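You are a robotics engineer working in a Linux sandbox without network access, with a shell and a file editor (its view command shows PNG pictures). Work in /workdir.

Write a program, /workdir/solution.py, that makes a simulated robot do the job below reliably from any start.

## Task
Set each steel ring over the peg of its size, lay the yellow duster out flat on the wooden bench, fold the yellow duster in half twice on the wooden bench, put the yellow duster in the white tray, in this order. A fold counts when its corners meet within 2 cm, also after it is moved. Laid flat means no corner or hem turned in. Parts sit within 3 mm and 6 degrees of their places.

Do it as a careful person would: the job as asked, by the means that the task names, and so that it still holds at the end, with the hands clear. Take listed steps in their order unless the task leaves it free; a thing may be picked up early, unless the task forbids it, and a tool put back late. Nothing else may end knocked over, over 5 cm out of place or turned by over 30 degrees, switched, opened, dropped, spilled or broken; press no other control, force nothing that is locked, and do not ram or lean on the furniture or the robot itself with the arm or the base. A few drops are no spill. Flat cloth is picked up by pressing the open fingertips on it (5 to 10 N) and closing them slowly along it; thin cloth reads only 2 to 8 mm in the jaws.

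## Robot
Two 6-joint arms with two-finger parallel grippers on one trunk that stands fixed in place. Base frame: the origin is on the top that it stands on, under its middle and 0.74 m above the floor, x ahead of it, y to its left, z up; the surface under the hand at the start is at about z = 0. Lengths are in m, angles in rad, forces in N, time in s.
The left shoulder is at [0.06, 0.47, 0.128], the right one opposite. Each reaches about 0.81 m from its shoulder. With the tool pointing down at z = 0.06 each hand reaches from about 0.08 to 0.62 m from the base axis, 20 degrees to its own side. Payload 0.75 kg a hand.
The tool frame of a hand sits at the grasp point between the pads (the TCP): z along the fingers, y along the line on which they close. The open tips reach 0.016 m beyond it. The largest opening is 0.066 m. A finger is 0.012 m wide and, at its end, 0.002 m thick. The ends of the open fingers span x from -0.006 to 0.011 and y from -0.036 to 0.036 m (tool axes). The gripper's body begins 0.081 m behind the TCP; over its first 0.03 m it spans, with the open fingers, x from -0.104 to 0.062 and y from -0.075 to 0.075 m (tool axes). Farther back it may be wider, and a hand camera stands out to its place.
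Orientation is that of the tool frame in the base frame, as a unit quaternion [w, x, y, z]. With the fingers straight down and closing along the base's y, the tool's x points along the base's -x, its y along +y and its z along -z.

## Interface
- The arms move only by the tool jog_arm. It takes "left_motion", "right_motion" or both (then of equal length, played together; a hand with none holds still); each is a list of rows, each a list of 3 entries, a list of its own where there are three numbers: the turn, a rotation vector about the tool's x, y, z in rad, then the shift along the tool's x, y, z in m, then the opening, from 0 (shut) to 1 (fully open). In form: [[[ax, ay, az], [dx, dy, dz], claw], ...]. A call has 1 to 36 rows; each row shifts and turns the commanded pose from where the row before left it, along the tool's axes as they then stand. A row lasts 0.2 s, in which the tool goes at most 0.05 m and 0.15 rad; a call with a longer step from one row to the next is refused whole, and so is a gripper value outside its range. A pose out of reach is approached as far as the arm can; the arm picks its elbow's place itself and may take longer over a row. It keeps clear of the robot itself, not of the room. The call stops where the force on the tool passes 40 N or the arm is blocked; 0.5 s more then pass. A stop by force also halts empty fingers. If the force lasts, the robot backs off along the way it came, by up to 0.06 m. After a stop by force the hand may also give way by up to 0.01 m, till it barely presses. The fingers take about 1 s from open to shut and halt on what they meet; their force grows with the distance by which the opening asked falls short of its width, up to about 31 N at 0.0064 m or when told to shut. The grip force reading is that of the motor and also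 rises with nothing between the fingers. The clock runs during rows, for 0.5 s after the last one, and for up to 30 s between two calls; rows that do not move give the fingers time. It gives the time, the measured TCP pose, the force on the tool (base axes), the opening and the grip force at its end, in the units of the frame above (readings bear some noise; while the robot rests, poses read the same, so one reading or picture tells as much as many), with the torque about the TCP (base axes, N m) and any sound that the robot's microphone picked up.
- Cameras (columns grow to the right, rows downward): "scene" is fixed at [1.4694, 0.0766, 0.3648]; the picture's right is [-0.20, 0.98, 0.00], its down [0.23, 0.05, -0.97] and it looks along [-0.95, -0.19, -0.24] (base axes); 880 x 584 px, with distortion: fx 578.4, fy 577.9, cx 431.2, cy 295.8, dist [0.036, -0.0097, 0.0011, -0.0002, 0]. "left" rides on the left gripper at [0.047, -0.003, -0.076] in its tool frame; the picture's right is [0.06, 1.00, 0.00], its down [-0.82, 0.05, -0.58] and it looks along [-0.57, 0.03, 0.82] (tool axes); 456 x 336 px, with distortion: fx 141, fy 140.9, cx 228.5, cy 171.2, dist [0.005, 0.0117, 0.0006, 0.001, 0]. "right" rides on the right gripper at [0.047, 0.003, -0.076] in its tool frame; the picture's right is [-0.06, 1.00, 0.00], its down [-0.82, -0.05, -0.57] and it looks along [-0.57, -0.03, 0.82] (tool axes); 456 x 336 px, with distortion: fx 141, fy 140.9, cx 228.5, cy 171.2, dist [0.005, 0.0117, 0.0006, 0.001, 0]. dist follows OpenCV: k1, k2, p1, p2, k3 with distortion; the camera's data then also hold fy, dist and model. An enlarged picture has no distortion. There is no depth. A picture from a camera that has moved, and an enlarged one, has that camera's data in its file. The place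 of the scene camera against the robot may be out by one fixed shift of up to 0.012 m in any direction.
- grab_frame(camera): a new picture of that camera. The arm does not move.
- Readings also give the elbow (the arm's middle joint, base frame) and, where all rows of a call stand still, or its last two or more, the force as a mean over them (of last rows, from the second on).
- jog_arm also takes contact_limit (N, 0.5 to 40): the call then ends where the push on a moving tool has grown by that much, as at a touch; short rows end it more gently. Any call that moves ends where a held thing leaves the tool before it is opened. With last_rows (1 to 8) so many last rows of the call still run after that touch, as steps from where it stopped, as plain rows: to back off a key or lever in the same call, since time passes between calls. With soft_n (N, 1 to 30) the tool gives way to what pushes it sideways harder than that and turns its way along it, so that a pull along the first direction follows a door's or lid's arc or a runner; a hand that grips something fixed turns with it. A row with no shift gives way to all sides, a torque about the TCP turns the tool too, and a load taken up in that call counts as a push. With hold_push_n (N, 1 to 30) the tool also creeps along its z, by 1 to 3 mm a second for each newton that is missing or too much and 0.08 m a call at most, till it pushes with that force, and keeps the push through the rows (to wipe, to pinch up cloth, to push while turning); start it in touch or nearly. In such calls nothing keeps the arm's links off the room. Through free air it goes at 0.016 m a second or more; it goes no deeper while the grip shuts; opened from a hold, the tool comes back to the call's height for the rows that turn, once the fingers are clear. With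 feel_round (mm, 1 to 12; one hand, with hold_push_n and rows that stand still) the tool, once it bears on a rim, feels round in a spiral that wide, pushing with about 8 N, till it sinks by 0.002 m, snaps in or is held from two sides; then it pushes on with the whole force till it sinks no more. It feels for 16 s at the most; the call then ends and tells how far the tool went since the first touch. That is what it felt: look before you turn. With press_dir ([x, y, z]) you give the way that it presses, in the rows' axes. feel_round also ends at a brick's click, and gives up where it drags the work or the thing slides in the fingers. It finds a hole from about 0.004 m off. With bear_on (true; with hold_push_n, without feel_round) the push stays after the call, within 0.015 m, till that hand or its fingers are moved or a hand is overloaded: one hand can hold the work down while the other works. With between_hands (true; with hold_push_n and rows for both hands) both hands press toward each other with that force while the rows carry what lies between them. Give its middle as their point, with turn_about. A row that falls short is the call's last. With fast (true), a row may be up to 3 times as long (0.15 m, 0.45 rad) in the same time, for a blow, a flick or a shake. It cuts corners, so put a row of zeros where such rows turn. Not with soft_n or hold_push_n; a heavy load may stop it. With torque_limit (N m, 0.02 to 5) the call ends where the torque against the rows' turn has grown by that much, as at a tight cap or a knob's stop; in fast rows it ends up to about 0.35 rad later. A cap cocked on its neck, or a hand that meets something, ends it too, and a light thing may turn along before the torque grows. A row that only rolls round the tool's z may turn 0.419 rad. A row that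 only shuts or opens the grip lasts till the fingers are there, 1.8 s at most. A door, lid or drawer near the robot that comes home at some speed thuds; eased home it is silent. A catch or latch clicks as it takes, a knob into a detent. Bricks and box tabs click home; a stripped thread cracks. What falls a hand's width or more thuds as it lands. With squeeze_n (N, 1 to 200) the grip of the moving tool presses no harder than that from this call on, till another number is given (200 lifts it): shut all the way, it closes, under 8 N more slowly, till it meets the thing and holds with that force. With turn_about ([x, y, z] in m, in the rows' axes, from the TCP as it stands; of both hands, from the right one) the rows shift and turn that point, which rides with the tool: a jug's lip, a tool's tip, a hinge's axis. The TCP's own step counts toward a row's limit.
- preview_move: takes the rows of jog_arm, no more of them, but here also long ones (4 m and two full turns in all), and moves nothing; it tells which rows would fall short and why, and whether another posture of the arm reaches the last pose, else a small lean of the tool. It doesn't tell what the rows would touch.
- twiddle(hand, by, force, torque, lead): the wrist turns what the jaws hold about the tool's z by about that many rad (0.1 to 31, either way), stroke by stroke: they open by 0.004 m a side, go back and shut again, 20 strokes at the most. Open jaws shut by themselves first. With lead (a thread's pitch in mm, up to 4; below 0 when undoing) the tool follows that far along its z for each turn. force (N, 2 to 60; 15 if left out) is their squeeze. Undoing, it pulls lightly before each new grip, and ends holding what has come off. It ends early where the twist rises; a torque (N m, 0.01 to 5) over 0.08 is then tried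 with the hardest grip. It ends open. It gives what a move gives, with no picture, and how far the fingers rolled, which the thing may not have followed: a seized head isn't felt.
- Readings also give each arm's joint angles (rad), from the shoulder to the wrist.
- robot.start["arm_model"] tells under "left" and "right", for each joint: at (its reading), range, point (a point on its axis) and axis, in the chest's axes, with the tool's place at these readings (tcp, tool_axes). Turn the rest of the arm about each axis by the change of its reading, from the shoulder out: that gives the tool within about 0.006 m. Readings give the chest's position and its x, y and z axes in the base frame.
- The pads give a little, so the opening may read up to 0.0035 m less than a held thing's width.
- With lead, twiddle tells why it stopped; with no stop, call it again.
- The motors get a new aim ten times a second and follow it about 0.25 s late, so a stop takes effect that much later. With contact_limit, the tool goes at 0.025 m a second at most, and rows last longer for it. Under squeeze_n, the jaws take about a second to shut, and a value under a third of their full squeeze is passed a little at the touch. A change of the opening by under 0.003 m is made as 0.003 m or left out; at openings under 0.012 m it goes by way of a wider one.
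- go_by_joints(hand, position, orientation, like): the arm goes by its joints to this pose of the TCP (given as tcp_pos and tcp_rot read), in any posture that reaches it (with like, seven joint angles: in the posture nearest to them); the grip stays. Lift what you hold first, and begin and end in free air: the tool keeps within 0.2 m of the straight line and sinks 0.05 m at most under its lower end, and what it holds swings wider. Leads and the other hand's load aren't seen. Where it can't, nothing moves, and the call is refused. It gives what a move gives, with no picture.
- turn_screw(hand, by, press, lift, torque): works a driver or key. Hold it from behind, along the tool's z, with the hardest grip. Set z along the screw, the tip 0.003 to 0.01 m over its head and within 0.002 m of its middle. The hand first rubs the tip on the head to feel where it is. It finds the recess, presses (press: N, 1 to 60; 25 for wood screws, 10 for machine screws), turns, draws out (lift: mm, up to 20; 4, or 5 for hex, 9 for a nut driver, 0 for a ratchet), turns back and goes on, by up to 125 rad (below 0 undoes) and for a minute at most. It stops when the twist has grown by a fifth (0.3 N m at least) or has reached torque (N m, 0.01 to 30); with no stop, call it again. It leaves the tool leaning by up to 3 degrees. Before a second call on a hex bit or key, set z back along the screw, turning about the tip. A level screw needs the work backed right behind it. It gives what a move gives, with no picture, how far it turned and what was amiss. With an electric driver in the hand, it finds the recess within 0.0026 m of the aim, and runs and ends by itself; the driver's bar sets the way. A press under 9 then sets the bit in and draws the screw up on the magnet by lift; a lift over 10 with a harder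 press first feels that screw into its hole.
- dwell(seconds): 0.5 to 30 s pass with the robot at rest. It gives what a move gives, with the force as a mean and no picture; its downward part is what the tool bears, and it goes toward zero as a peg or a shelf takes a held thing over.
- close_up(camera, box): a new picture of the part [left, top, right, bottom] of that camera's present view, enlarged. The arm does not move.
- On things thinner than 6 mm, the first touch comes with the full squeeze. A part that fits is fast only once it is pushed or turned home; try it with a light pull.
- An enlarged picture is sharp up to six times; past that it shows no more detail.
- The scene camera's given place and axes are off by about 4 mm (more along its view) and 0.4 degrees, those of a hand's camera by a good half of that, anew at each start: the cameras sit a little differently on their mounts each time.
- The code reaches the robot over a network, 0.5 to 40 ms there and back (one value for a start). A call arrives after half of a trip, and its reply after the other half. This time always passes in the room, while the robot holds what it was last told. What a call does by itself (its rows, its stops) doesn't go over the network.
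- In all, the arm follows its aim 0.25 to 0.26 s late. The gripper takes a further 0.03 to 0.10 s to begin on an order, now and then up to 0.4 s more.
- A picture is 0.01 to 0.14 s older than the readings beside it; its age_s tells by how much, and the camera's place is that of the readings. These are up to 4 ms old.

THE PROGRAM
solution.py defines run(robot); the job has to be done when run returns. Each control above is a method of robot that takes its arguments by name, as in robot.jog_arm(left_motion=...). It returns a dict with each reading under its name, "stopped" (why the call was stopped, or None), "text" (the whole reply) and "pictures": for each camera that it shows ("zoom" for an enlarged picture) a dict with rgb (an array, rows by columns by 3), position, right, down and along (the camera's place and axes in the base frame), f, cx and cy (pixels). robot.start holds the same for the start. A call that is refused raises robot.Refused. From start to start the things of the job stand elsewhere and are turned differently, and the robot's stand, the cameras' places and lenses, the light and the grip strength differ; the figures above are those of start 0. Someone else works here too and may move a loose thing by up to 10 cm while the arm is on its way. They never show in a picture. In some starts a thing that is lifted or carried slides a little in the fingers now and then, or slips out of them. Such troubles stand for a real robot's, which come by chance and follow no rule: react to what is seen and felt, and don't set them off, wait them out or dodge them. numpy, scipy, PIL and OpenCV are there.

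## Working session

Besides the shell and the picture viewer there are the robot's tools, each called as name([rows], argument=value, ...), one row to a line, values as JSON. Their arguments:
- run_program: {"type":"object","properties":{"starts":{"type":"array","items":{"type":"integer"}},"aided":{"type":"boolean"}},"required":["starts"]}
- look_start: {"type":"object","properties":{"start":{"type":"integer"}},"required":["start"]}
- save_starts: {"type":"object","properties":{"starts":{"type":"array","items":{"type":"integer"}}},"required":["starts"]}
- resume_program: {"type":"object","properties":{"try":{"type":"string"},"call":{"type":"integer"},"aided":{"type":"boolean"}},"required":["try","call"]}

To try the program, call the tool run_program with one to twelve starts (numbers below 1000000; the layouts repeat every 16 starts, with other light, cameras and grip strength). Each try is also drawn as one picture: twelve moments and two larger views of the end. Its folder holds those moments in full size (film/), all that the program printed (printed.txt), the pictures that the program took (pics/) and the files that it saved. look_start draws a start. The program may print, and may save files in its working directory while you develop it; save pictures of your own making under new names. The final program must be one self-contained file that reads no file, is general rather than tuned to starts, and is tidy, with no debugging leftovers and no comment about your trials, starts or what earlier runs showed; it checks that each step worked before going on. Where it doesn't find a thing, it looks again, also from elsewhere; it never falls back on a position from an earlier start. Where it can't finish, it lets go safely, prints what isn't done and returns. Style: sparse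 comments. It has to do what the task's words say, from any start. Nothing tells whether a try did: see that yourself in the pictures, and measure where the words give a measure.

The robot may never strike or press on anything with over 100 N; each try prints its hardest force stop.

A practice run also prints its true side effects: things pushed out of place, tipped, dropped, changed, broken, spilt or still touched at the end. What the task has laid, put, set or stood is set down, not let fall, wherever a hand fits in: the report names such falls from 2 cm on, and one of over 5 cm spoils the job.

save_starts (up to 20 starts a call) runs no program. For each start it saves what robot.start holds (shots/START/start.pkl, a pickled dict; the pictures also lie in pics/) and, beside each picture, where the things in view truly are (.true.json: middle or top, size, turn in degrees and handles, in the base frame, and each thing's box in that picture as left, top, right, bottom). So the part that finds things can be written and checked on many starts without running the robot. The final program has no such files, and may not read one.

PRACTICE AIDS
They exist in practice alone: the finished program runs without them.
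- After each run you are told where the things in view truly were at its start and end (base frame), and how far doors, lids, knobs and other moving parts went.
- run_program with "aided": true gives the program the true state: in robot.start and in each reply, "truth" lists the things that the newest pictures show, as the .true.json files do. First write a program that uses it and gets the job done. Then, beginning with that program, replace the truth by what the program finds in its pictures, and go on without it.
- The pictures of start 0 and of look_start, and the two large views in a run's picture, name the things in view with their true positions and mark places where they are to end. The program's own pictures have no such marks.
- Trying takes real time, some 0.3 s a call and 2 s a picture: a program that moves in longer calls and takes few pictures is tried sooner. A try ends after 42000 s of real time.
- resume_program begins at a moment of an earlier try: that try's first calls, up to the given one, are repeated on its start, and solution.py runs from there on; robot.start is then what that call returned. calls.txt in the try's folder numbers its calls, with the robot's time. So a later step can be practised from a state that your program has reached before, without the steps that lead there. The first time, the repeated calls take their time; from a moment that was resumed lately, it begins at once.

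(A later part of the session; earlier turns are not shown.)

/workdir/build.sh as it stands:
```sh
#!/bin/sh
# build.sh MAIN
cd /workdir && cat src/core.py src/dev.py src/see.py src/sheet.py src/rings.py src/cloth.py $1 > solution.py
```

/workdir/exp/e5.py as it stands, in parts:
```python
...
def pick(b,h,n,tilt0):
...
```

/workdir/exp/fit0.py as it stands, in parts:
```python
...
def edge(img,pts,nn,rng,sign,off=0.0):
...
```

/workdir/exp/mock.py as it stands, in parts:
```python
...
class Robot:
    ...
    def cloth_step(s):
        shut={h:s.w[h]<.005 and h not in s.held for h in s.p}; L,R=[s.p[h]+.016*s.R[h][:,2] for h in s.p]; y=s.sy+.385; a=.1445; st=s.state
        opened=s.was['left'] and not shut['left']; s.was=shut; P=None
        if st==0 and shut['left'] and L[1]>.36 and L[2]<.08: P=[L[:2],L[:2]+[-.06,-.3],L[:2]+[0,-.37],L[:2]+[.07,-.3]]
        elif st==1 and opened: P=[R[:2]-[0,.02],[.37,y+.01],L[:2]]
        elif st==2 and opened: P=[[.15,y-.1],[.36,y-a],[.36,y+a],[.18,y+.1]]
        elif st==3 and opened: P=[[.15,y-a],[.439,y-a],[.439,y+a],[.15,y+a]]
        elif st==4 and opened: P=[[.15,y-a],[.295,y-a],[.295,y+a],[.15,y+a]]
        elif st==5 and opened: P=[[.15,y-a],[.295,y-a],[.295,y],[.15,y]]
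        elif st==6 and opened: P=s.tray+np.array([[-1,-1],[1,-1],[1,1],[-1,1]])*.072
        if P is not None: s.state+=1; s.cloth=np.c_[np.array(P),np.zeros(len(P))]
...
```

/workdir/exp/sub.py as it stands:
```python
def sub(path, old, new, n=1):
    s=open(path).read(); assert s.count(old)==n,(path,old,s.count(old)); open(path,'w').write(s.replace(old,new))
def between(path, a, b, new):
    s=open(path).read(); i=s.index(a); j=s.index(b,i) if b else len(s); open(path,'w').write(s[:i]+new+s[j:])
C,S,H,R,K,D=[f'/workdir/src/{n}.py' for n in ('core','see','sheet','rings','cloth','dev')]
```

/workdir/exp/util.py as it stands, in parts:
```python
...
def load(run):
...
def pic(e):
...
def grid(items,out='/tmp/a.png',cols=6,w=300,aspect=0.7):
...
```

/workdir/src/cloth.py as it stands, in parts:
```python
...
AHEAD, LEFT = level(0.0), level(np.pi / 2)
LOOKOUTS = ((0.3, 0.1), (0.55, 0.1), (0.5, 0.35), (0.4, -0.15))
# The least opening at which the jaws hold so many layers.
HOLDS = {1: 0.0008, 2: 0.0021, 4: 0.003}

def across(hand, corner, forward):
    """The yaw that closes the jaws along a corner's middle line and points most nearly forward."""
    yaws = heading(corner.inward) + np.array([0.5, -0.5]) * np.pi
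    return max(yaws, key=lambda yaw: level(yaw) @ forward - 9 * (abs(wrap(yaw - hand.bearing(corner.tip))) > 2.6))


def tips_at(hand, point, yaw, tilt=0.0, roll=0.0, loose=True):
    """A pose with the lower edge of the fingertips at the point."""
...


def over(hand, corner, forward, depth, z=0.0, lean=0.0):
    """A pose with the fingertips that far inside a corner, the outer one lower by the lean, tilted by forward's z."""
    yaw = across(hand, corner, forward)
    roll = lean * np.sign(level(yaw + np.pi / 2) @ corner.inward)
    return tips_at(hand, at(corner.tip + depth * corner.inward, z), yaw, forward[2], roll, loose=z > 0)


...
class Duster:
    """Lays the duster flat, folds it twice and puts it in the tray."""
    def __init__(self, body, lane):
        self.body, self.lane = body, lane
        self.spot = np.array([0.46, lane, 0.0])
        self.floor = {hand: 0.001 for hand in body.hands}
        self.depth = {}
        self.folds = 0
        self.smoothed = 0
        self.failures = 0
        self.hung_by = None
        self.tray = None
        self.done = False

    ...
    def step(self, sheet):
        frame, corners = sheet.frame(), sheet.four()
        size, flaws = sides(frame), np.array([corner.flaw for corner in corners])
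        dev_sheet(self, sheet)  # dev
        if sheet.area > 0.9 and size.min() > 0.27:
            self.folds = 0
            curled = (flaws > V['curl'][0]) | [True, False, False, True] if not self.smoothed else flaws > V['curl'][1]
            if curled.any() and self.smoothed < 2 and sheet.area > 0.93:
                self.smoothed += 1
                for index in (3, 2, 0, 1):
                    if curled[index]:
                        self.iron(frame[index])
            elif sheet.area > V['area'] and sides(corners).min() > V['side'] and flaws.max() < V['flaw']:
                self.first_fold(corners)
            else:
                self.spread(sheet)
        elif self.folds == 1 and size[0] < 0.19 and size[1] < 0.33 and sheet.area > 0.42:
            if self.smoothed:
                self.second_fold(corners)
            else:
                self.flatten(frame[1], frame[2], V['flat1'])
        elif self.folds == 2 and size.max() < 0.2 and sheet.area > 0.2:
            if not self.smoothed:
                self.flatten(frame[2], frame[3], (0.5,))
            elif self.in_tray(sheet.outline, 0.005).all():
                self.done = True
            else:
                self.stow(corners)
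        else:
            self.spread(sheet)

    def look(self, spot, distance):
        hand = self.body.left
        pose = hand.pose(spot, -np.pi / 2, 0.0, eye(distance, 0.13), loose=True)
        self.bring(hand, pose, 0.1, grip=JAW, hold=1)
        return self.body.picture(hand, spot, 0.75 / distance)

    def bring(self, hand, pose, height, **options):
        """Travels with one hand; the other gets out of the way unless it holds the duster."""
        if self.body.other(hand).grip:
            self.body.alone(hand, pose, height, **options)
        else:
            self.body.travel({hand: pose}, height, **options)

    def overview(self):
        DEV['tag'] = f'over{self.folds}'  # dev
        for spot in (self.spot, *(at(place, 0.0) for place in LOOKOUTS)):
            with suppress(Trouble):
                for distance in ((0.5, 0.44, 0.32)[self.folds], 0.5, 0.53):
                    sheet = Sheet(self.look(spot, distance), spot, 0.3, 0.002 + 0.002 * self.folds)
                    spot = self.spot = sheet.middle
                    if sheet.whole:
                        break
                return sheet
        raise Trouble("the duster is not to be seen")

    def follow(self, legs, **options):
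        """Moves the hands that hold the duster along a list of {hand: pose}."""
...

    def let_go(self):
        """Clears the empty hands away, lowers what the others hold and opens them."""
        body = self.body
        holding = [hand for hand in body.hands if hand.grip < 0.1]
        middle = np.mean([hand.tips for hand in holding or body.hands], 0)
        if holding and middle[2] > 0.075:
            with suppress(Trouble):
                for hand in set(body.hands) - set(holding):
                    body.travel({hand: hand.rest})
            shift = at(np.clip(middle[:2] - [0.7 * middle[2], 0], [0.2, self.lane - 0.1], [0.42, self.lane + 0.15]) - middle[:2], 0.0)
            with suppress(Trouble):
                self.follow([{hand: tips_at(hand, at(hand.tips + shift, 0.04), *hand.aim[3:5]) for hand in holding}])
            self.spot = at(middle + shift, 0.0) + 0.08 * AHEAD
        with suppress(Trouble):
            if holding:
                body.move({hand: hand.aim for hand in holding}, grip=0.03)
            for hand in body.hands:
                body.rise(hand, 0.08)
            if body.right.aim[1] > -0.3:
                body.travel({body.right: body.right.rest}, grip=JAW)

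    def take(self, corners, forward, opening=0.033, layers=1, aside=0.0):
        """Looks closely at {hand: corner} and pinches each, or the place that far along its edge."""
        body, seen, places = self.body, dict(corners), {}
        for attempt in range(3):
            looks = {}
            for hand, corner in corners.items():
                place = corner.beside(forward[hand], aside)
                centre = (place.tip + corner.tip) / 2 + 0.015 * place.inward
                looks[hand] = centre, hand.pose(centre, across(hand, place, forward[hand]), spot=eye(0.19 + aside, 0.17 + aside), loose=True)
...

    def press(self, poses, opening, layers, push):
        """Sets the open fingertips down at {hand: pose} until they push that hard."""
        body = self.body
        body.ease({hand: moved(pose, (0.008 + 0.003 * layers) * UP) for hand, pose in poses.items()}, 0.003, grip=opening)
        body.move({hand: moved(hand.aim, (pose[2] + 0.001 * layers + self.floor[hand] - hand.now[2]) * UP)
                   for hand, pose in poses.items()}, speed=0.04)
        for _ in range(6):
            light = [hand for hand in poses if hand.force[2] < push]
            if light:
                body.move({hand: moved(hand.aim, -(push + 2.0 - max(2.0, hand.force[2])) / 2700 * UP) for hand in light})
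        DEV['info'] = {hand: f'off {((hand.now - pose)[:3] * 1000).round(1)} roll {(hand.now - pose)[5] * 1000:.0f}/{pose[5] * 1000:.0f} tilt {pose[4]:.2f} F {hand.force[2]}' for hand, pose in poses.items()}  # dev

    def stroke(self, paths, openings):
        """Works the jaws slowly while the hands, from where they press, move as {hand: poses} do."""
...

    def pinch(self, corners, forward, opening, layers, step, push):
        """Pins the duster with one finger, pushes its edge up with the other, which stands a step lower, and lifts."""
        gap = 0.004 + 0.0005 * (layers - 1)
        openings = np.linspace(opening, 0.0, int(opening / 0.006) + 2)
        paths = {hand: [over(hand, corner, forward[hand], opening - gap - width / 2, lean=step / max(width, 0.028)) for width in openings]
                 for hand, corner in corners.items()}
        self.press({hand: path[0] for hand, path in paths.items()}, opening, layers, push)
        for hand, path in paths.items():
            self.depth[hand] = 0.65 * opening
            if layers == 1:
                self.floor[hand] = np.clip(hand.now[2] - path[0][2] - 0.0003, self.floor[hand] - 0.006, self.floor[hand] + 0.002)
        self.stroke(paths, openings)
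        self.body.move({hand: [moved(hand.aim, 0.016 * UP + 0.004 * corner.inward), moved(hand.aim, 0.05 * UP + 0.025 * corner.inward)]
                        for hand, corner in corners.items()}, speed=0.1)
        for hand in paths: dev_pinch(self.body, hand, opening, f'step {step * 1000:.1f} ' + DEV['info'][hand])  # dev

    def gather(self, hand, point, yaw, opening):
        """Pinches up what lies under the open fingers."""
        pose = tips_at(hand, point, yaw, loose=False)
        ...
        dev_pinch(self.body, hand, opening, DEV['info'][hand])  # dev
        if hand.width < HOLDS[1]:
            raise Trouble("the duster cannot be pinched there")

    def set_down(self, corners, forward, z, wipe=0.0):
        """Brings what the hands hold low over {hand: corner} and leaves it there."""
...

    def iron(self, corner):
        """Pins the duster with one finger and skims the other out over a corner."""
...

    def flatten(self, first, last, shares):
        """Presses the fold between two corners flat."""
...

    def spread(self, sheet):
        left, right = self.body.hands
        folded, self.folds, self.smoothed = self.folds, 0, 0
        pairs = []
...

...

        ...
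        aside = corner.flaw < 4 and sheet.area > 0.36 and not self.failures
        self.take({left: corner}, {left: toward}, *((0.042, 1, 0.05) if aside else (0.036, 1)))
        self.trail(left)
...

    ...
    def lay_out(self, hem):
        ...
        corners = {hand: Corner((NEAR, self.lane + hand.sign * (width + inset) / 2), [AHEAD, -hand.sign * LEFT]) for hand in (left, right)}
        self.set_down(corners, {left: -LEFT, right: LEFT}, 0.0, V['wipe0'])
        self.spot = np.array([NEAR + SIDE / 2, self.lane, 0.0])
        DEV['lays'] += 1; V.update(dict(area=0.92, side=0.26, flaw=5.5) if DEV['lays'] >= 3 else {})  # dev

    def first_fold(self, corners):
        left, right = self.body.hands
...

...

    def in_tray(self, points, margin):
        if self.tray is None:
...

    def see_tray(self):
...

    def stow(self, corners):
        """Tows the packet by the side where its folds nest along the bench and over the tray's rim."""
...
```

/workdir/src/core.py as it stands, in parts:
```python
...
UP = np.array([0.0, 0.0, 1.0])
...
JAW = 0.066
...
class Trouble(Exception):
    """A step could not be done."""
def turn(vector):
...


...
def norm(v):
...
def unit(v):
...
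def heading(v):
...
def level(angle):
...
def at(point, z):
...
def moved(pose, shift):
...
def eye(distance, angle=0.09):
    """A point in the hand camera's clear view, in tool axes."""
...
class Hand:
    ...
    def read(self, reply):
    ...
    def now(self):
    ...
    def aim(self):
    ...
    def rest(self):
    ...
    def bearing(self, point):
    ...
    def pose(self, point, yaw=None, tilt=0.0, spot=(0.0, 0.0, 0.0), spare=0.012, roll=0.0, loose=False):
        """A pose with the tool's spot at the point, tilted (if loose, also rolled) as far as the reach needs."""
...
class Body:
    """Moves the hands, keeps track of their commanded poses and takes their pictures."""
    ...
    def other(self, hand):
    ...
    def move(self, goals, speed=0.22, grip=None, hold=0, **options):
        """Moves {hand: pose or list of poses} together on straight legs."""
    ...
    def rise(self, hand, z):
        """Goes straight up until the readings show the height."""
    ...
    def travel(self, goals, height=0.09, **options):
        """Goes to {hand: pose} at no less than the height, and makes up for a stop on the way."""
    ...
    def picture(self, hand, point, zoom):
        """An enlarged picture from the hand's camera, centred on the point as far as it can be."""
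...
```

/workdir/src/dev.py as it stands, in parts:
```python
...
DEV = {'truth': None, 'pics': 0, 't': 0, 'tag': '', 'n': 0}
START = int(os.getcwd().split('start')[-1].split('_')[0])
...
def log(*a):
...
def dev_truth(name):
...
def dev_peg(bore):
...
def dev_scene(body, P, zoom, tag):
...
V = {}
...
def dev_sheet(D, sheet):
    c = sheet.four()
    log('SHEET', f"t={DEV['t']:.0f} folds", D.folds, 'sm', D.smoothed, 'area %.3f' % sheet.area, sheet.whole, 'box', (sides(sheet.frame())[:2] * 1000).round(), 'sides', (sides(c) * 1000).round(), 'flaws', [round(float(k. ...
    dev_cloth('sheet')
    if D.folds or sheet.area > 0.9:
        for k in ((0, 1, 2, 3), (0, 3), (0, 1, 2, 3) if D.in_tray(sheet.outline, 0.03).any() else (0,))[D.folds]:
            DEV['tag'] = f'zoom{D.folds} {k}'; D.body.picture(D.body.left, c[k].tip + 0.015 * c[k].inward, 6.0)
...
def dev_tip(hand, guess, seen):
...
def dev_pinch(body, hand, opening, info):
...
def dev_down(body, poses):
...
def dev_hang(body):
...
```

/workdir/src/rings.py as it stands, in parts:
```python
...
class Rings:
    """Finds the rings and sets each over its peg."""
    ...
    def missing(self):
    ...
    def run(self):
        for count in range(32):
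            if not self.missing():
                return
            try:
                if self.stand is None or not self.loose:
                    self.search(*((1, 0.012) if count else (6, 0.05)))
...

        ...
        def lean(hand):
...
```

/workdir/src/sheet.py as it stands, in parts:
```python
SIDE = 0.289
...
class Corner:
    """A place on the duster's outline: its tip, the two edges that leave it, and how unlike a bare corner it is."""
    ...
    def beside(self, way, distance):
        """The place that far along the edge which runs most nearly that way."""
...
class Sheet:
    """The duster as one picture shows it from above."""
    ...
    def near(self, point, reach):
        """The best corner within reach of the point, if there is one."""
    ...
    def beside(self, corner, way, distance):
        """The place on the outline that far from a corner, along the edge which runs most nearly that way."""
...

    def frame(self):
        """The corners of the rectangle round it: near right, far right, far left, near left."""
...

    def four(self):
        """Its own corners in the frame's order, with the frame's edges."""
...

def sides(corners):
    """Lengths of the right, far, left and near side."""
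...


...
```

View /tmp/a.png

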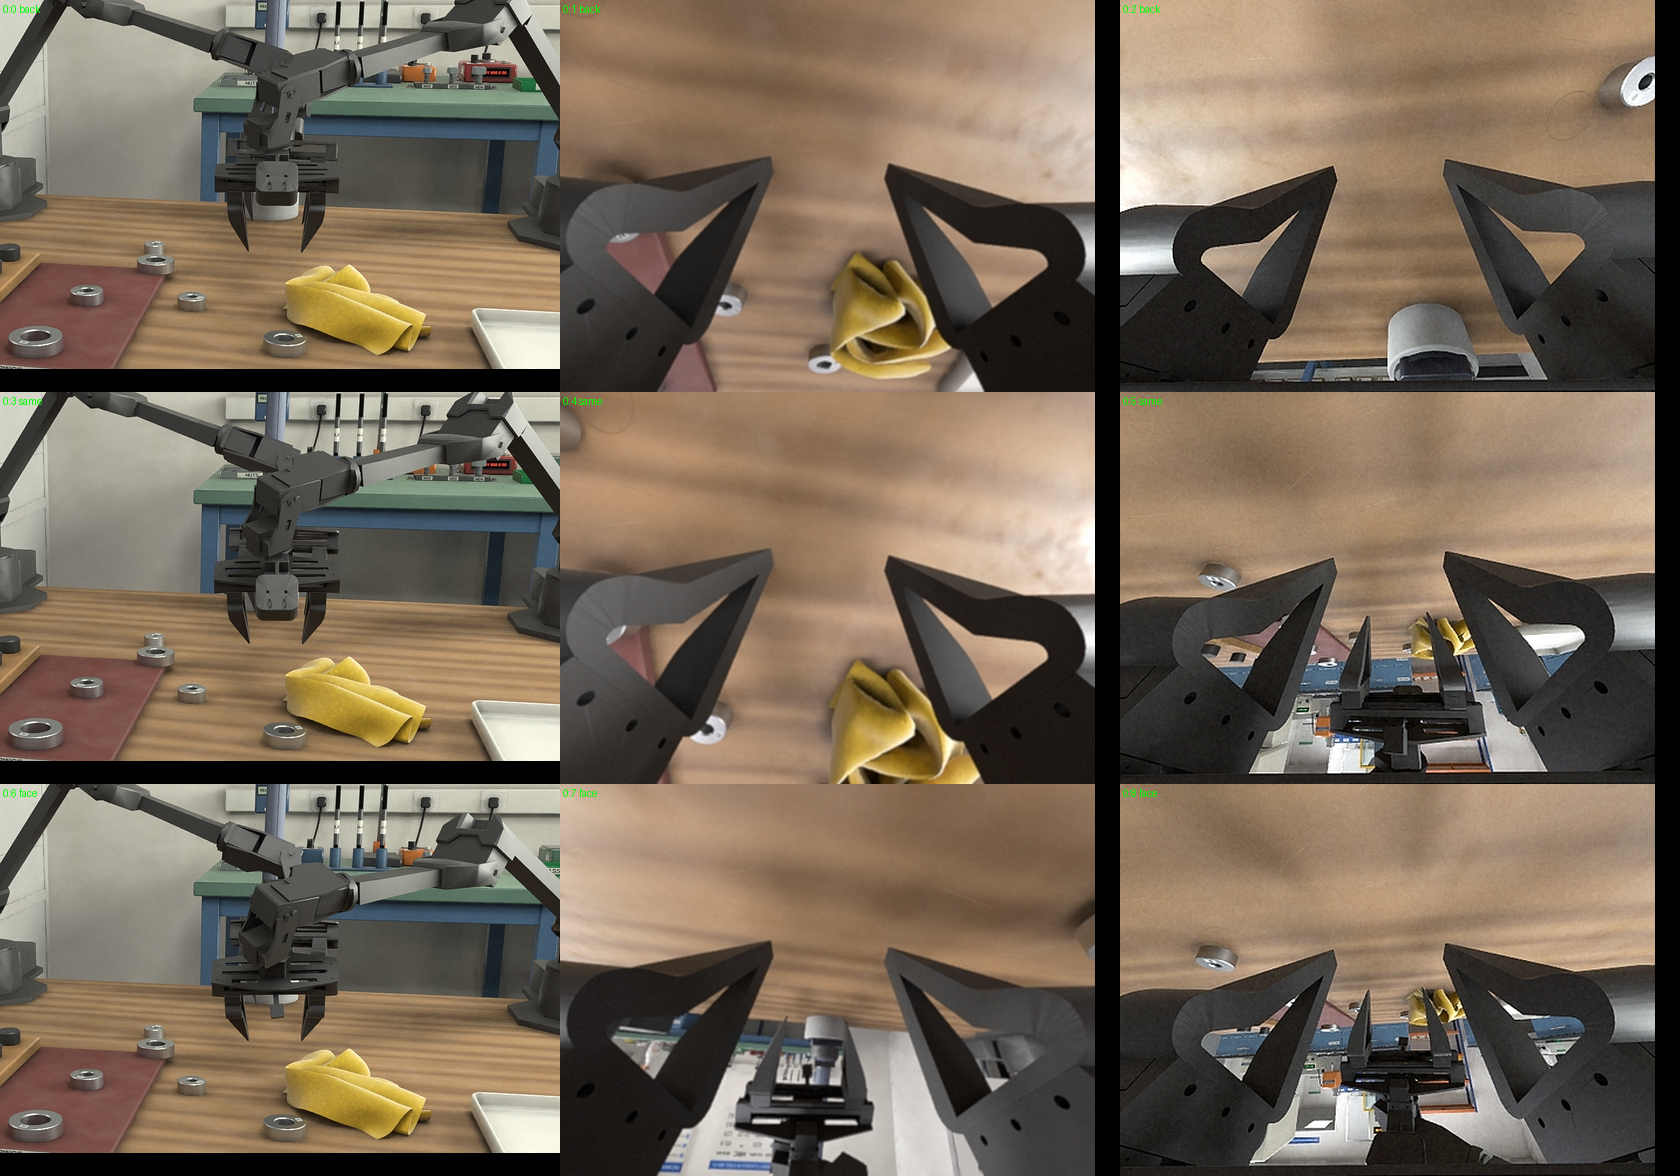

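```bash
cd /workdir && cp src/cloth.py src/cloth_v3.py && python3 - <<'E'
exec(open('exp/sub.py').read())
between(K,'''        if sheet.area > 0.9 and size.min() > 0.27:''','''    def look(self, spot, distance):''','''        if sheet.area > 0.9 and size.min() > 0.27:
            self.folds = 0
            curled = flaws > V['curl']
            if curled.any() and not self.smoothed and sheet.area > 0.94:
                self.smoothed = True
                for index in np.flatnonzero(curled)[::-1]:
                    self.iron(frame[index])
            elif sheet.area > V['area'] and sides(corners).min() > V['side'] and flaws.max() < V['flaw']:
                self.first_fold(sheet)
            else:
                self.spread(sheet)
        elif self.folds == 1 and size[0] < 0.19 and size[1] < 0.33 and sheet.area > 0.36 and self.failures < 2:
            self.second_fold(sheet)
        elif self.folds == 2 and size.max() < 0.21 and sheet.area > 0.17 and self.failures < 2:
            if self.in_tray(sheet.outline, 0.012).all():
                self.done = True
            elif self.in_tray(sheet.outline, 0.03).any():
                self.spread(sheet)
            else:
                self.stow(sheet)
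        else:
            self.spread(sheet)

''')
sub(K,'self.smoothed = 0\n        self.failures','self.smoothed = False\n        self.failures')
sub(K,'folded, self.folds, self.smoothed = self.folds, 0, 0','folded, self.folds, self.smoothed = self.folds, 0, False')
between(K,'''    def take(self''','''    def press(self''','''    def take(self, corners, forward, opening=0.033, aside=0.0):
        """Looks closely at {hand: corner} and pinches each, or the place that far along its edge."""
        body, seen, places = self.body, dict(corners), {}
        for attempt in range(3):
            looks = {}
            for hand, corner in corners.items():
                place = corner.beside(forward[hand], aside)
                centre = (place.tip + corner.tip) / 2 + 0.015 * place.inward
                looks[hand] = centre, hand.pose(centre, across(hand, place, forward[hand]), spot=eye(0.19 + aside, 0.17 + aside), loose=True)
            body.travel({hand: pose for hand, (centre, pose) in looks.items()}, grip=JAW, hold=1)
            for hand, corner in corners.items():
                DEV['tag'] = f"take {DEV['step']}"  # dev
                sheet = Sheet(body.picture(hand, looks[hand][0], 2.0), corner.beside(forward[hand], aside).tip, 0.12)
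                seen[hand] = sheet.near(corner.tip, 0.045)
                if seen[hand] is None:
                    raise Trouble("a corner of the duster is not where it was")
                dev_tip(hand, corner, seen[hand])  # dev
                places[hand] = sheet.beside(seen[hand], forward[hand], aside)
            self.pinch({hand: places[hand] for hand in corners}, forward, opening, opening - 0.004, 0.0013, 6.5 + 1.5 * attempt)
            corners = {hand: seen[hand] for hand in corners if hand.width < HOLDS}
            if not corners:
                return seen
            opening += 0.004
        body.move({hand: hand.aim for hand in corners}, grip=0.03)
        raise Trouble("the duster cannot be pinched there")

''')
between(K,'# The least opening at which','\n\n\ndef across','HOLDS = 0.0008')
sub(K,'HOLDS[1]','HOLDS')
between(K,'''    def pinch(self''','''    def gather(self''','''    def pinch(self, corners, forward, opening, depth, step, push):
        """Pushes the duster's edge up with the outer finger, which stands a step lower, shuts that far inside, and lifts."""
        openings = np.linspace(opening, 0.0, int(opening / 0.006) + 2)
        paths = {hand: [over(hand, corner, forward[hand], np.interp(width, (0, opening), (depth, opening / 2 - 0.004)), lean=step / max(width, 0.028))
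                        for width in openings] for hand, corner in corners.items()}
        self.press({hand: path[0] for hand, path in paths.items()}, opening, 1 + 2 * self.folds, push)
        for hand, path in paths.items():
            self.depth[hand] = 0.65 * opening
            if not self.folds:
                self.floor[hand] = np.clip(hand.now[2] - path[0][2] - 0.0003, self.floor[hand] - 0.006, self.floor[hand] + 0.002)
        self.stroke(paths, openings)
        lead = 0.0 if self.folds else 0.025
        self.body.move({hand: [moved(hand.aim, 0.016 * UP + lead / 6 * corner.inward), moved(hand.aim, 0.05 * UP + lead * corner.inward)]
                        for hand, corner in corners.items()}, speed=0.1)
        for hand in paths: dev_pinch(self.body, hand, opening, f'step {step * 1000:.1f} ' + DEV['info'][hand])  # dev

''')
between(K,'''    def set_down(self''','''    def iron(self''','''    def set_down(self, poses, outward, style):
        """Lowers what the hands hold to just over {hand: pose}, opens them and tips the raised edge over outward."""
        body = self.body
        lift, legs = STYLES[style]
        poses = {hand: moved(pose, (lift + self.floor[hand]) * UP - 0.55 * lift * outward[hand]) for hand, pose in poses.items()}
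        self.follow([{hand: moved(pose, 0.012 * UP) for hand, pose in poses.items()}], speed=0.12)
        self.follow([{hand: moved(pose, (hand.aim - hand.now)[:3]) for hand, pose in poses.items()}], speed=0.08)
        dev_down(body, poses)  # dev
        body.move({hand: hand.aim for hand in poses}, grip=0.014 + max(hand.width for hand in poses))
        legs = [{hand: moved(hand.aim, run * outward[hand] + rise * UP) for hand in poses} for run, rise in legs]
        body.move({hand: [leg[hand] for leg in legs] for hand in poses}, speed=0.08)

''')
sub(K,'HOLDS = 0.0008','''HOLDS = 0.0008
STYLES = {"plain": (0.008, [(0.0, 0.06)]), "wipe": (0.009, [(0.022, 0.003), (0.03, 0.055)]),
          "long": (0.009, [(0.04, 0.0), (0.048, 0.055)]), "topple": (0.018, [(0.015, -0.004), (0.036, -0.012), (0.04, 0.05)])}''')
between(K,'''    def flatten(self''','''    def spread(self''','')
sub(K,"*((0.042, 1, 0.05) if aside else (0.036, 1))","*((0.042, 0.05) if aside else (0.036,))")
sub(K,'''        self.set_down(corners, {left: -LEFT, right: LEFT}, 0.0, V['wipe0'])
''','''        self.set_down({hand: over(hand, corner, -hand.sign * LEFT, self.depth[hand]) for hand, corner in corners.items()},
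                      {hand: -corner.inward for hand, corner in corners.items()}, V['down0'])
''')
between(K,'''    def first_fold(self''','''    def in_tray(self''','''    def first_fold(self, sheet):
        left, right = self.body.hands
        corners = sheet.four()
        DEV['step'] = 'fold1'  # dev
        lines = {left: (corners[2], corners[3]), right: (corners[0], corners[1])}
        depths = {hand: V['inset1'] - sheet.bulge(*pair) for hand, pair in lines.items()}
        self.crease(lines, depths, 0.0, V['open1'])
        self.hang(np.array([0.225, min(0.05, self.lane - 0.035), 0.0]), -AHEAD, V['open1'], V['down1'])

    def second_fold(self, sheet):
        left, right = self.body.hands
        pair = sheet.four()[1:3]
        DEV['step'] = 'fold2'  # dev
        depths = {left: V['inset2'] - sheet.bulge(*pair), right: -V['inset2'] - sheet.bulge(*pair, min)}
        gap = depths[right] - depths[left]
        if gap < 0.065:
            raise Trouble("the folded duster is too narrow")
        facing = V['facing']
        tilt = next(tilt for tilt in np.arange(0.1, 1.0, 0.02) if (0.104 if facing else 0.062) * np.cos(tilt) - 0.097 * np.sin(tilt) < gap / 2 - 0.01)
        self.crease({left: pair, right: pair}, depths, tilt if facing else -tilt, V['open2'])
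        self.hang(np.array([0.26, 0.1, 0.0]), LEFT, V['open2'], V['down2'])

    def crease(self, lines, depths, tilt, opening):
        """Pinches up a ridge at two places, each that deep on the line that halves the way between two corners."""
        body, (left, right) = self.body, self.body.hands

        def poses(shift, rise):
            places = {hand: halving(*lines[hand], depths[hand]) for hand in lines}
            line = unit(places[left] - places[right])
            return {hand: tips_at(hand, place + shift * hand.sign * line + rise * UP,
                                  heading(hand.sign * line * (1 if tilt < 0 else -1)), tilt, loose=rise > 0) for hand, place in places.items()}

        hovers = poses(0.03 * bool(tilt), 0.14)
        if tilt:
            body.travel({hand: np.r_[hand.rest[:3], hovers[hand][3:]] for hand in hovers})
        body.travel(hovers, grip=opening, hold=1)
        for hand, pair in lines.items():
            DEV['tag'] = f"line {DEV['step']}"  # dev
            view = body.picture(hand, halving(*pair, 0.0), 1.5)
            lines[hand] = [Sheet(view, corner.tip, 0.09, 0.002 + 0.001 * self.folds).near(corner.tip, 0.04) for corner in pair]
            for old, new in zip(pair, lines[hand]): dev_tip(hand, old, new)  # dev
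            if None in lines[hand]:
                raise Trouble("a corner of the duster is not where it was")
        places = poses(0.0, 0.0)
        body.move({hand: moved(pose, 0.04 * UP) for hand, pose in places.items()})
        self.press(places, opening, 1 + self.folds, V['push'])
        dev_ridge(body, 'before', False)  # dev
        openings = np.linspace(opening, 0.0, int(opening / V['pace']) + 1)
        self.stroke({hand: [pose] * len(openings) for hand, pose in places.items()}, openings)
        dev_ridge(body, 'after', True)  # dev
        body.move({hand: moved(hand.aim, 0.06 * UP) for hand in places}, speed=0.08)
        for hand in places: dev_pinch(self.body, hand, opening, DEV['info'][hand])  # dev
        if min(left.width, right.width) < HOLDS:
            raise Trouble("the duster cannot be pinched there")

    def hang(self, end, way, opening, style):
        """Lifts the ridge until both halves hang, and draws them down on the bench that way, the fold leading."""
        left, right = self.body.hands
        middle, half = at(left.tips + right.tips, 0.0) / 2, at(left.tips - right.tips, 0.0) / 2
        swing = (heading(way) - heading(half)) % np.pi - np.pi / 2
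        length, grips = (SIDE - opening) / 2, {hand: hand.aim[3:5] for hand in (left, right)}

        def both(point, z, share=1.0):
            return {hand: tips_at(hand, at(point + hand.sign * turn(share * swing * UP) @ half, z), yaw + share * swing, tilt)
                    for hand, (yaw, tilt) in grips.items()}

        knee = end - (length - 0.035) * way
        self.follow([both(middle, length + 0.05, 0.0), both(knee - 0.16 * way, length + 0.05)], speed=0.12, hold=2)
        dev_hang(self.body)  # dev
        self.follow([both(knee - 0.16 * way, length + 0.022), both(knee, length - 0.04), both(end - 0.02 * way, 0.04)], speed=V['laying'])
        self.set_down(both(end, 0.001 + 0.002 * self.folds), dict.fromkeys(grips, way), style)
        self.folds += 1
        self.spot = end - 0.05 * way

''')
between(K,'''    def stow(self''',None,'''    def stow(self, sheet):
        """Tows the packet by its last fold along the bench and over the tray's rim."""
        hand, frame = self.body.left, sheet.frame()[2:]
        self.see_tray()
        DEV['step'] = 'stow'  # dev
        for opening, depth, step in (V['stow'], (0.044, 0.038, 0.0027), (0.048, 0.042, 0.002)):
            spot, forward = halving(*frame, 0.0), unit(frame[0].tip - frame[1].tip)
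            self.bring(hand, hand.pose(spot, heading(forward), spot=eye(0.26, 0.1), loose=True), 0.1, grip=JAW, hold=1)
            DEV['tag'] = 'take stow'  # dev
            sheet = Sheet(self.body.picture(hand, spot, 1.7), spot, 0.22, 0.005)
            frame = sheet.frame()[2:]
            place = Corner(halving(*frame, -sheet.bulge(*frame)), 2 * [np.cross(forward, UP)])
            self.pinch({hand: place}, {hand: forward}, opening, depth, step, 5.0)
            if hand.width > 2 * HOLDS:
                break
        else:
            raise Trouble("the duster cannot be pinched there")
        way = level(self.tray[3] + np.pi / 2 * np.round((hand.bearing(self.tray) - self.tray[3]) / (np.pi / 2)))
        path = [at(hand.tips, 0.03)] + [at(self.tray[:3] + run * way, z + self.floor[hand])
                                        for run, z in ((-0.33, 0.03), (-0.22, 0.035), (-0.15, 0.06), (-0.08, 0.06), (0.025, 0.04))]
        tail, legs = at(hand.tips, 0.0) - 0.08 * np.cross(UP, forward), []
        for first, last in zip(path, path[1:]):
            for point in np.linspace(first, last, int(norm(last - first) / 0.02) + 2)[1:]:
                tail = at(point, 0.0) + 0.08 * unit(tail - at(point, 0.0))
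                legs.append({hand: tips_at(hand, point, heading(point - tail) - np.pi / 2)})
        self.follow(legs[:10], speed=0.11); dev_hang(self.body); legs = legs[10:]  # dev
        self.follow(legs, speed=0.11)
        self.set_down({hand: tips_at(hand, at(self.tray[:3] + 0.045 * way, 0.008), heading(way) - np.pi / 2)}, {hand: way}, V['down3'])
        self.spot = self.tray[:3]
''')
sub(K,'''def over(hand, corner, forward, depth, z=0.0, lean=0.0):
    """A pose with the fingertips that far inside a corner, the outer one lower by the lean, tilted by forward's z."""''','''def over(hand, corner, forward, depth, lean=0.0):
    """A pose with the fingertips that far inside a corner, the outer one lower by the lean."""''')
sub(K,"return tips_at(hand, at(corner.tip + depth * corner.inward, z), yaw, forward[2], roll, loose=z > 0)","return tips_at(hand, corner.tip + depth * corner.inward, yaw, 0.0, roll, loose=False)")
sub(K,"""{hand: over(hand, corner, -hand.sign * LEFT, self.depth[hand]) for hand, corner in corners.items()},
""","""{hand: tips_at(hand, corner.tip + self.depth[hand] * corner.inward, across(hand, corner, -hand.sign * LEFT))
                       for hand, corner in corners.items()},
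""")
sub(H,'''    def frame(self):''','''    def bulge(self, first, second, pick=max):
        """How far the outline lies outside the middle between two corners that follow one another."""
        along = unit(second.tip - first.tip)
        offsets = self.outline - halving(first, second, 0.0)
        return pick(offsets[abs(offsets @ along) < 0.006] @ np.cross(along, UP), default=0.0)

    def frame(self):''')
sub(H,'''def sides(corners):''','''def halving(first, second, depth):
    """The place that far inside on the line which halves the way between two corners."""
    return (first.tip + second.tip) / 2 + depth * np.cross(UP, unit(second.tip - first.tip))


def sides(corners):''')
open(D,'a').write('''def dev_ridge(body, tag, pics):
    L, R = body.hands
    if pics:
        for h in body.hands: DEV['tag'] = 'ridge ' + DEV['step']; body.picture(h, h.tips, 1.0)
        dev_scene(body, (L.tips + R.tips) / 2, 3.2, 'ridge ' + DEV['step'])
    T = dev_truth('yellow duster')
    if T is None: return
    u = unit(at(L.tips - R.tips, 0)); c = np.array(T['own_corners']) - (L.tips + R.tips) / 2
    log('RIDGE', DEV['step'], tag, 'along', (c @ u * 1000).round().astype(int).tolist(), 'across', (c @ np.cross(UP, u) * 1000).round().astype(int).tolist(), 'gap', round(norm(L.tips - R.tips) * 1000), 'M', DEV['read']['left_moment'], DEV['read']['right_moment'])
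''')
sub(D,"D.smoothed, 'area","int(D.smoothed), 'area")
sub(D,"for k in ((0, 1, 2, 3), (0, 3), (0, 1, 2, 3) if D.in_tray(sheet.outline, 0.03).any() else (0,))[D.folds]:","for k in ((0, 1, 2, 3), (1, 2), (0, 1))[D.folds]:")
E
cat > exp/m1.py <<'E'


ORDER = [85, 90, 93, 89, 80, 81, 82, 83, 84, 86, 87, 88]
def variant(i):
    V.update(area=0.955, side=0.274, flaw=4.6, curl=4.2, pin=0.068, skim=0.035, down0=('wipe', 'topple')[(i + i // 6) % 2],
             inset1=(0.02, 0.035)[i // 6 % 2], open1=(0.056, 0.044, 0.066)[i % 3], push=(9.5, 6.5)[i // 3 % 2], pace=0.004, laying=0.12,
             down1=('long', 'topple')[i // 2 % 2], inset2=0.02, facing=i % 2, open2=(0.066, 0.052)[i // 4 % 2], down2='plain',
             stow=((0.034, 0.01, 0.005), (0.04, 0.02, 0.004))[(i + i // 4) % 2], down3=('plain', 'topple', 'long')[i % 3])
    DEV['lays'] = 0; log('V', V)
def run(robot):
    body = Body(robot); DEV['truth'] = robot.start.get('truth'); DEV['limit'] = 100 * 60; i = ORDER.index(START) if START in ORDER else 0
    rings = Rings(body)
    try:
        DEV['simlimit'] = 420
        try: rings.run()
        except Exception: log(traceback.format_exc()); print(traceback.format_exc()[-150:])
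        DEV['simlimit'] = 1e9
        log('SEATED', rings.seated, DEV['t'], 'OFF', None if dev_peg(30) is None or rings.stand is None else rings.stand.place[:3] - dev_peg(30))
        duster = Duster(body, rings.stand.place[1] + 0.385 if rings.stand else 0.085)
        for cycle in range(5):
            variant(i + 7 * cycle); duster.done = False
            if cycle: duster.spread(duster.overview())
            duster.run(); log('DONE', duster.done, DEV['t'])
            if time.time() - _T0 > 82 * 60 or DEV.get('once'): break
    except SystemExit: pass
    except Exception: log(traceback.format_exc()); print(traceback.format_exc()[-150:])
E
python3 - <<'E'
exec(open('/workdir/exp/sub.py').read())
sub(R,'''            if not self.missing():
                return
''','''            if not self.missing():
                return
            if DEV['t'] > DEV.get('simlimit', 1e9): return  # dev
''')
M='/workdir/exp/mock.py'
sub(M,"P=[[.15,y-a],[.295,y-a],[.295,y+a],[.15,y+a]]","P=[[.2,.05-a],[.345,.05-a],[.345,.05+a],[.2,.05+a]]")
sub(M,"P=[[.15,y-a],[.295,y-a],[.295,y],[.15,y]]","P=[[.187,-.02],[.333,-.02],[.333,.11],[.187,.11]]")
E
./build.sh exp/m1.py; for s in 85 90 89; do python3 exp/mock.py $s 2>&1 | tail -5 | cut -c1-170; grep -h "TROUBLE\|^DONE\|SEATED" /tmp/mock/000_start$s/log.txt | head -5; done
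```

```text
85 time 1597 calls 1103 pics 297 cpu 30 rings 6 cloth state 7
SEATED {8, 12, 16, 20, 24, 30} 123.90000000000012 OFF [-0.0003  0.0008  0.0001]
TROUBLE a corner of the duster is not where it was
TROUBLE a corner of the duster is not where it was
TROUBLE the duster is not to be seen
TROUBLE the duster is not to be seen
90 time 286 calls 292 pics 109 cpu 15 rings 6 cloth state 7
SEATED {8, 12, 16, 20, 24, 30} 106.40000000000009 OFF [0.0001 0.001  0.    ]
DONE True 285.6999999999999
89 time 308 calls 302 pics 106 cpu 15 rings 6 cloth state 7
SEATED {8, 12, 16, 20, 24, 30} 127.10000000000012 OFF [0.0001 0.0009 0.    ]
DONE True 308.19999999999993
```

```bash
cd /workdir && grep -v "^  \[\|ease\|  pic\|corners from" /tmp/mock/000_start85/log.txt | awk '/^SEATED/{p=1} p' | cut -c1-150 | head -60 | tail -32; cat > /tmp/v.py <<'E'
import sys; sys.path.insert(0,'/workdir/exp')
from util import *
it=[]
for s in (85,90,89):
    it+=[(pic(e)['rgb'],f"{s} {e['tag']} {e['cam']}") for e in load(f'/tmp/mock/000_start{s}') if e['tag'].startswith(('line','take stow'))][:5]
grid(it,cols=5,w=300)
E
python3 /tmp/v.py
```

```text
DUSTER sheet open 0.28 top 0.05 own [[563, 45, 1], [479, 121, 1], [493, 181, 1], [649, 191, 1]] sides [113  62 156 169] diag [153 184]
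TIP line fold1 left [438. 229.] moved [-0.  1.] in -135 flaw 0.5 [0.  0.3 0.  0.1 0.  0. ]
TIP line fold1 left [149. 230.] moved [ 0. -0.] in -45 flaw 0.1 [0.  0.  0.  0.1 0.  0. ]
TIP line fold1 right [148. -61.] moved [2. 2.] in 45 flaw 0.1 [0.  0.  0.  0.1 0.  0. ]
TIP line fold1 right [438. -59.] moved [0. 1.] in 135 flaw 0.6 [0.  0.4 0.  0.1 0.  0.1]
RIDGE fold1 before along [-41, 35, 95, 105] across [-269, -185, -199, -355] gap 248 M [0.04, -0.01, 0.01] [-0.01, 0.0, 0.0]
RIDGE fold1 after along [-41, 35, 95, 105] across [-269, -185, -199, -355] gap 248 M [0.04, -0.01, 0.01] [-0.01, 0.0, 0.0]
PINCH fold1 left 56 off [-0.   0.   1.7] roll -0/0 tilt 0.00 F 12.0 w 3.5 OK
PINCH fold1 right 56 off [-0.  -0.  -0.1] roll 0/0 tilt 0.00 F 12.0 w 3.5 OK
DUSTER hang fold1 open 0.28 top 0.05 own [[563, 45, 1], [479, 121, 1], [493, 181, 1], [649, 191, 1]] sides [113  62 156 169] diag [153 184]
DOWN fold1 left [-0.  0.  0.] [0 0 0] w 3.5
DOWN fold1 right [-0. -0.  0.] [0 0 0] w 3.5
DUSTER down fold1 open 0.28 top 0.05 own [[563, 45, 1], [479, 121, 1], [493, 181, 1], [649, 191, 1]] sides [113  62 156 169] diag [153 184]
SHEET t=242 folds 1 sm 0 area 0.497 True box [146. 287.] sides [146. 287. 144. 287.] flaws [0.2, 0.2, 0.2, 0.2] all [(198, -92, 0.2), (344, -92, 0.2),
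DUSTER sheet open 0.28 top 0.05 own [[563, 45, 1], [479, 121, 1], [493, 181, 1], [649, 191, 1]] sides [113  62 156 169] diag [153 184]
TIP line fold2 left [344. -93.] moved [ 1. -1.] in 135 flaw 0.2 [0.  0.  0.  0.1 0.  0.1]
TIP line fold2 left [344. 194.] moved [ 1. -1.] in -135 flaw 0.2 [0.  0.  0.  0.1 0.  0.1]
TIP line fold2 right [344. -93.] None
TIP line fold2 right [344. 194.] moved [-2. -0.] in -135 flaw 0.1 [0.  0.  0.  0.1 0.  0. ]
TROUBLE a corner of the duster is not where it was
SHEET t=259 folds 1 sm 0 area 0.496 True box [146. 287.] sides [146. 287. 143. 287.] flaws [0.3, 0.3, 0.3, 0.3] all [(199, -91, 0.3), (344, -91, 0.3),
DUSTER sheet open 0.28 top 0.05 own [[563, 45, 1], [479, 121, 1], [493, 181, 1], [649, 191, 1]] sides [113  62 156 169] diag [153 184]
TIP line fold2 left [345. -92.] moved [ 1. -1.] in 135 flaw 0.3 [0.  0.1 0.  0.1 0.  0. ]
TIP line fold2 left [343. 195.] moved [ 2. -1.] in -135 flaw 0.2 [0.  0.  0.  0.1 0.  0.1]
TIP line fold2 right [345. -92.] None
TIP line fold2 right [343. 195.] moved [-0. -0.] in -135 flaw 0.1 [0.  0.  0.  0.1 0.  0. ]
TROUBLE a corner of the duster is not where it was
SHEET t=277 folds 1 sm 0 area 0.496 True box [146. 288.] sides [146. 288. 144. 285.] flaws [0.8, 0.8, 0.2, 0.3] all [(198, -91, 0.8), (344, -94, 0.8),
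DUSTER sheet open 0.28 top 0.05 own [[563, 45, 1], [479, 121, 1], [493, 181, 1], [649, 191, 1]] sides [113  62 156 169] diag [153 184]
PINCH middle left 55 off [-0.   0.   1.7] roll -0/0 tilt 0.00 F 12.0 w 3.5 OK
SHEET t=297 folds 0 sm 0 area 0.237 True box [150. 136.] sides [150. 132. 149. 136.] flaws [1.5, 1.2, 1.1, 0.3] all [(183, -23, 1.5), (333, -21, 1.2),
DUSTER sheet open 0.28 top 0.05 own [[563, 45, 1], [479, 121, 1], [493, 181, 1], [649, 191, 1]] sides [113  62 156 169] diag [153 184]
```

View /tmp/a.png

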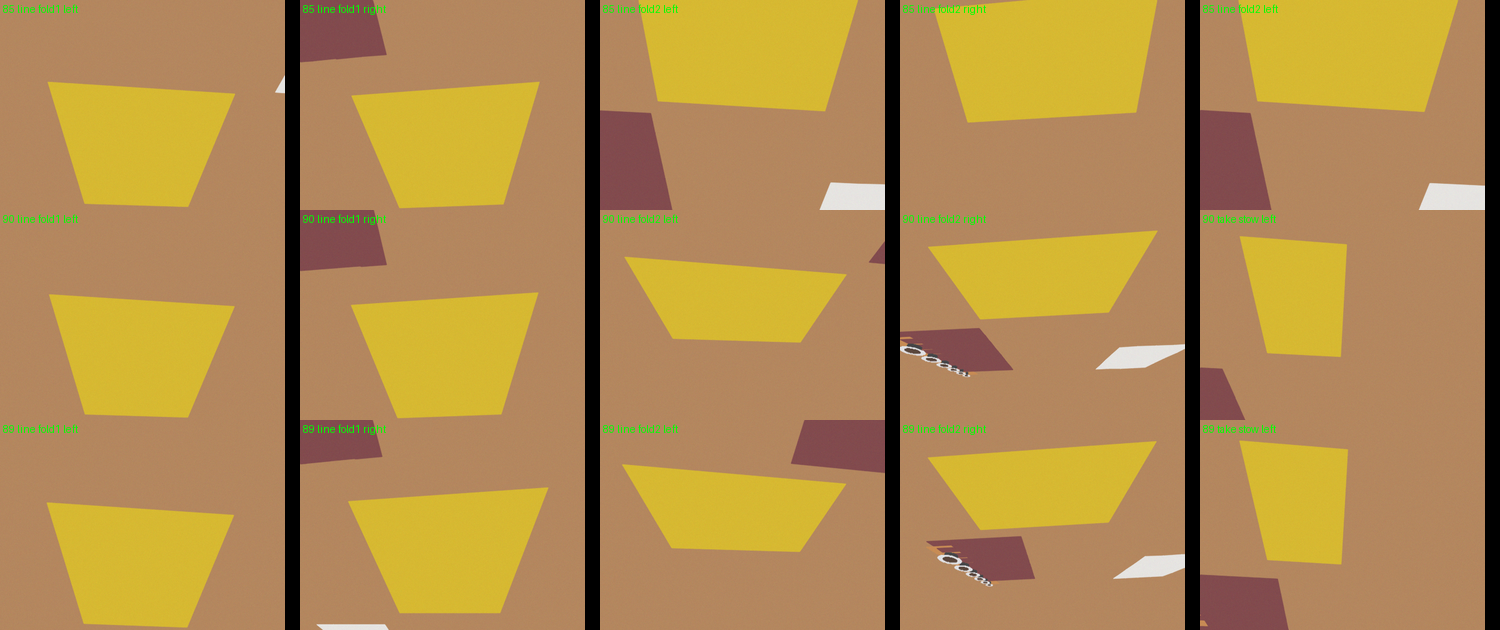

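```bash
cd /workdir && python3 - <<'E'
exec(open('exp/sub.py').read())
sub(K,'''        def poses(shift, rise):
            places = {hand: halving(*lines[hand], depths[hand]) for hand in lines}
            line = unit(places[left] - places[right])
            return {hand: tips_at(hand, place + shift * hand.sign * line + rise * UP,
                                  heading(hand.sign * line * (1 if tilt < 0 else -1)), tilt, loose=rise > 0) for hand, place in places.items()}
''','''        def poses(shift, rise):
            places = {hand: halving(*lines[hand], depths[hand]) for hand in lines}
            line = unit(places[left] - places[right])
            return {hand: tips_at(hand, place + shift * hand.sign * line + rise * UP, heading(hand.sign * line * (1 if tilt < 0 else -1)),
                                  tilt - 0.22 * (tilt < 0 < rise and hand is right), loose=rise > 0) for hand, place in places.items()}
''')
sub(K,'''        if self.body.other(hand).grip:
            self.body.alone''','''        if self.body.other(hand).grip:
            self.part()
            self.body.alone''')
sub(K,'''    def overview(self):''','''    def part(self):
        """Draws the right hand off sideways where the two stand too close to turn."""
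        left, right = self.body.hands
        gap = at(right.aim - left.aim, 0.0)
        if norm(gap) < 0.2:
            lifted = moved(right.aim, 0.02 * unit(gap) + max(0.0, 0.08 - right.aim[2]) * UP)
            self.body.move({right: [lifted, moved(lifted, -0.22 * LEFT)]})

    def overview(self):''')
sub(K,'''                body.rise(hand, 0.08)
            if body.right''','''                body.rise(hand, 0.08)
            self.part()
            if body.right''')
E
./build.sh exp/m1.py; for s in 85 90 89 93; do python3 exp/mock.py $s 2>&1 | tail -5 | cut -c1-170; grep -h "TROUBLE\|^DONE" /tmp/mock/000_start$s/log.txt | head -5; done; awk '/RIDGE fold2 before/{p=1} p' /tmp/mock/000_start85/log.txt | grep "^  \[" | sed 's/ e \[[^F]*F \[[^w]*//g' | cut -c1-150 | head -22
```

```text
85 time 309 calls 310 pics 111 cpu 16 rings 6 cloth state 7
DONE True 309.29999999999995
90 time 303 calls 308 pics 111 cpu 16 rings 6 cloth state 7
DONE True 303.4999999999999
89 time 310 calls 303 pics 106 cpu 16 rings 6 cloth state 7
DONE True 309.8999999999999
93 time 394 calls 376 pics 152 cpu 31 rings 6 cloth state 7
TROUBLE the 12 mm ring is not where it was
TROUBLE the 12 mm ring is not where it was
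DONE True 393.8
  [15s t=261.3 #264] L [0.324, 0.051, 0.016, -0.022, -0.2, 0.0]w 3.5 R [0.222, 0.054, 0.015, 3.119, -0.2, 0.0]w 3.5 
  [15s t=262.6 #268] L [0.324, 0.051, 0.076, -0.022, -0.2, 0.0]w 3.5 R [0.222, 0.054, 0.075, 3.119, -0.2, 0.0]w 3.5 
  [15s t=266.1 #271] L [0.308, -0.129, 0.175, -0.0, 0.012, -0.518]w 3.5 R [0.214, -0.136, 0.178, 3.142, -0.2, 0.0]w 3.5 
  [15s t=269.2 #273] L [0.306, 0.08, 0.057, -0.0, -0.2, 0.0]w 3.5 R [0.214, 0.08, 0.057, 3.142, -0.2, 0.0]w 3.5 
  [15s t=269.9 #274] L [0.306, 0.096, 0.04, -0.0, -0.2, 0.0]w 3.5 R [0.214, 0.096, 0.04, 3.142, -0.2, 0.0]w 3.5 
  [15s t=270.6 #275] L [0.306, 0.096, 0.028, -0.0, -0.2, 0.0]w 3.5 R [0.214, 0.096, 0.028, 3.142, -0.2, 0.0]w 3.5 
  [15s t=271.3 #277] L [0.306, 0.096, 0.028, -0.0, -0.2, 0.0]w 17.5 R [0.214, 0.096, 0.028, 3.142, -0.2, 0.0]w 17.5 
  [15s t=272.6 #278] L [0.306, 0.096, 0.088, -0.0, -0.2, 0.0]w 17.5 R [0.214, 0.096, 0.088, 3.142, -0.2, 0.0]w 17.5 
  [15s t=274.3 #279] R [0.194, -0.124, 0.088, 3.142, -0.2, 0.0]w 17.5 
  [15s t=279.6 #280] L [0.26, 0.044, 0.241, -1.571, -0.0, 0.0]w 66.0 R [0.3, -0.33, 0.23, 0.528, -0.0, 0.0]w 66.0 
  [15s t=282.7 #285] L [0.498, 0.357, 0.336, -1.571, 0.042, 0.154]w 66.0 
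  [15s t=286.4 #287] L [0.283, 0.11, 0.183, -0.0, 0.0, 0.0]w 66.0 
  [15s t=288.1 #289] L [0.261, 0.1, 0.043, 0.005, 0.001, -0.16]w 34.0 
  [15s t=288.8 #290] L [0.261, 0.101, 0.039, -0.0, 0.0, -0.147]w 34.0 
  [15s t=289.9 #291] L [0.261, 0.101, 0.022, -0.0, 0.0, -0.147]w 34.0 
  [15s t=290.6 #292] L [0.261, 0.101, 0.02, -0.0, 0.0, -0.147]w 34.0 
  [15s t=291.3 #293] L [0.261, 0.101, 0.018, -0.0, 0.0, -0.147]w 34.0 
  [15s t=292.0 #294] L [0.261, 0.101, 0.016, -0.0, 0.0, -0.147]w 34.0 
  [15s t=294.1 #295] L [0.261, 0.104, 0.016, -0.0, 0.0, -0.179]w 3.5 
  [15s t=295.2 #296] L [0.261, 0.104, 0.066, -0.0, 0.0, -0.179]w 3.5 
  [16s t=297.9 #298] L [0.262, 0.289, 0.047, -0.003, -0.0, 0.0]w 3.5 
  [16s t=304.0 #300] L [0.617, 0.346, 0.057, -1.537, -0.0, -0.0]w 3.5 
```

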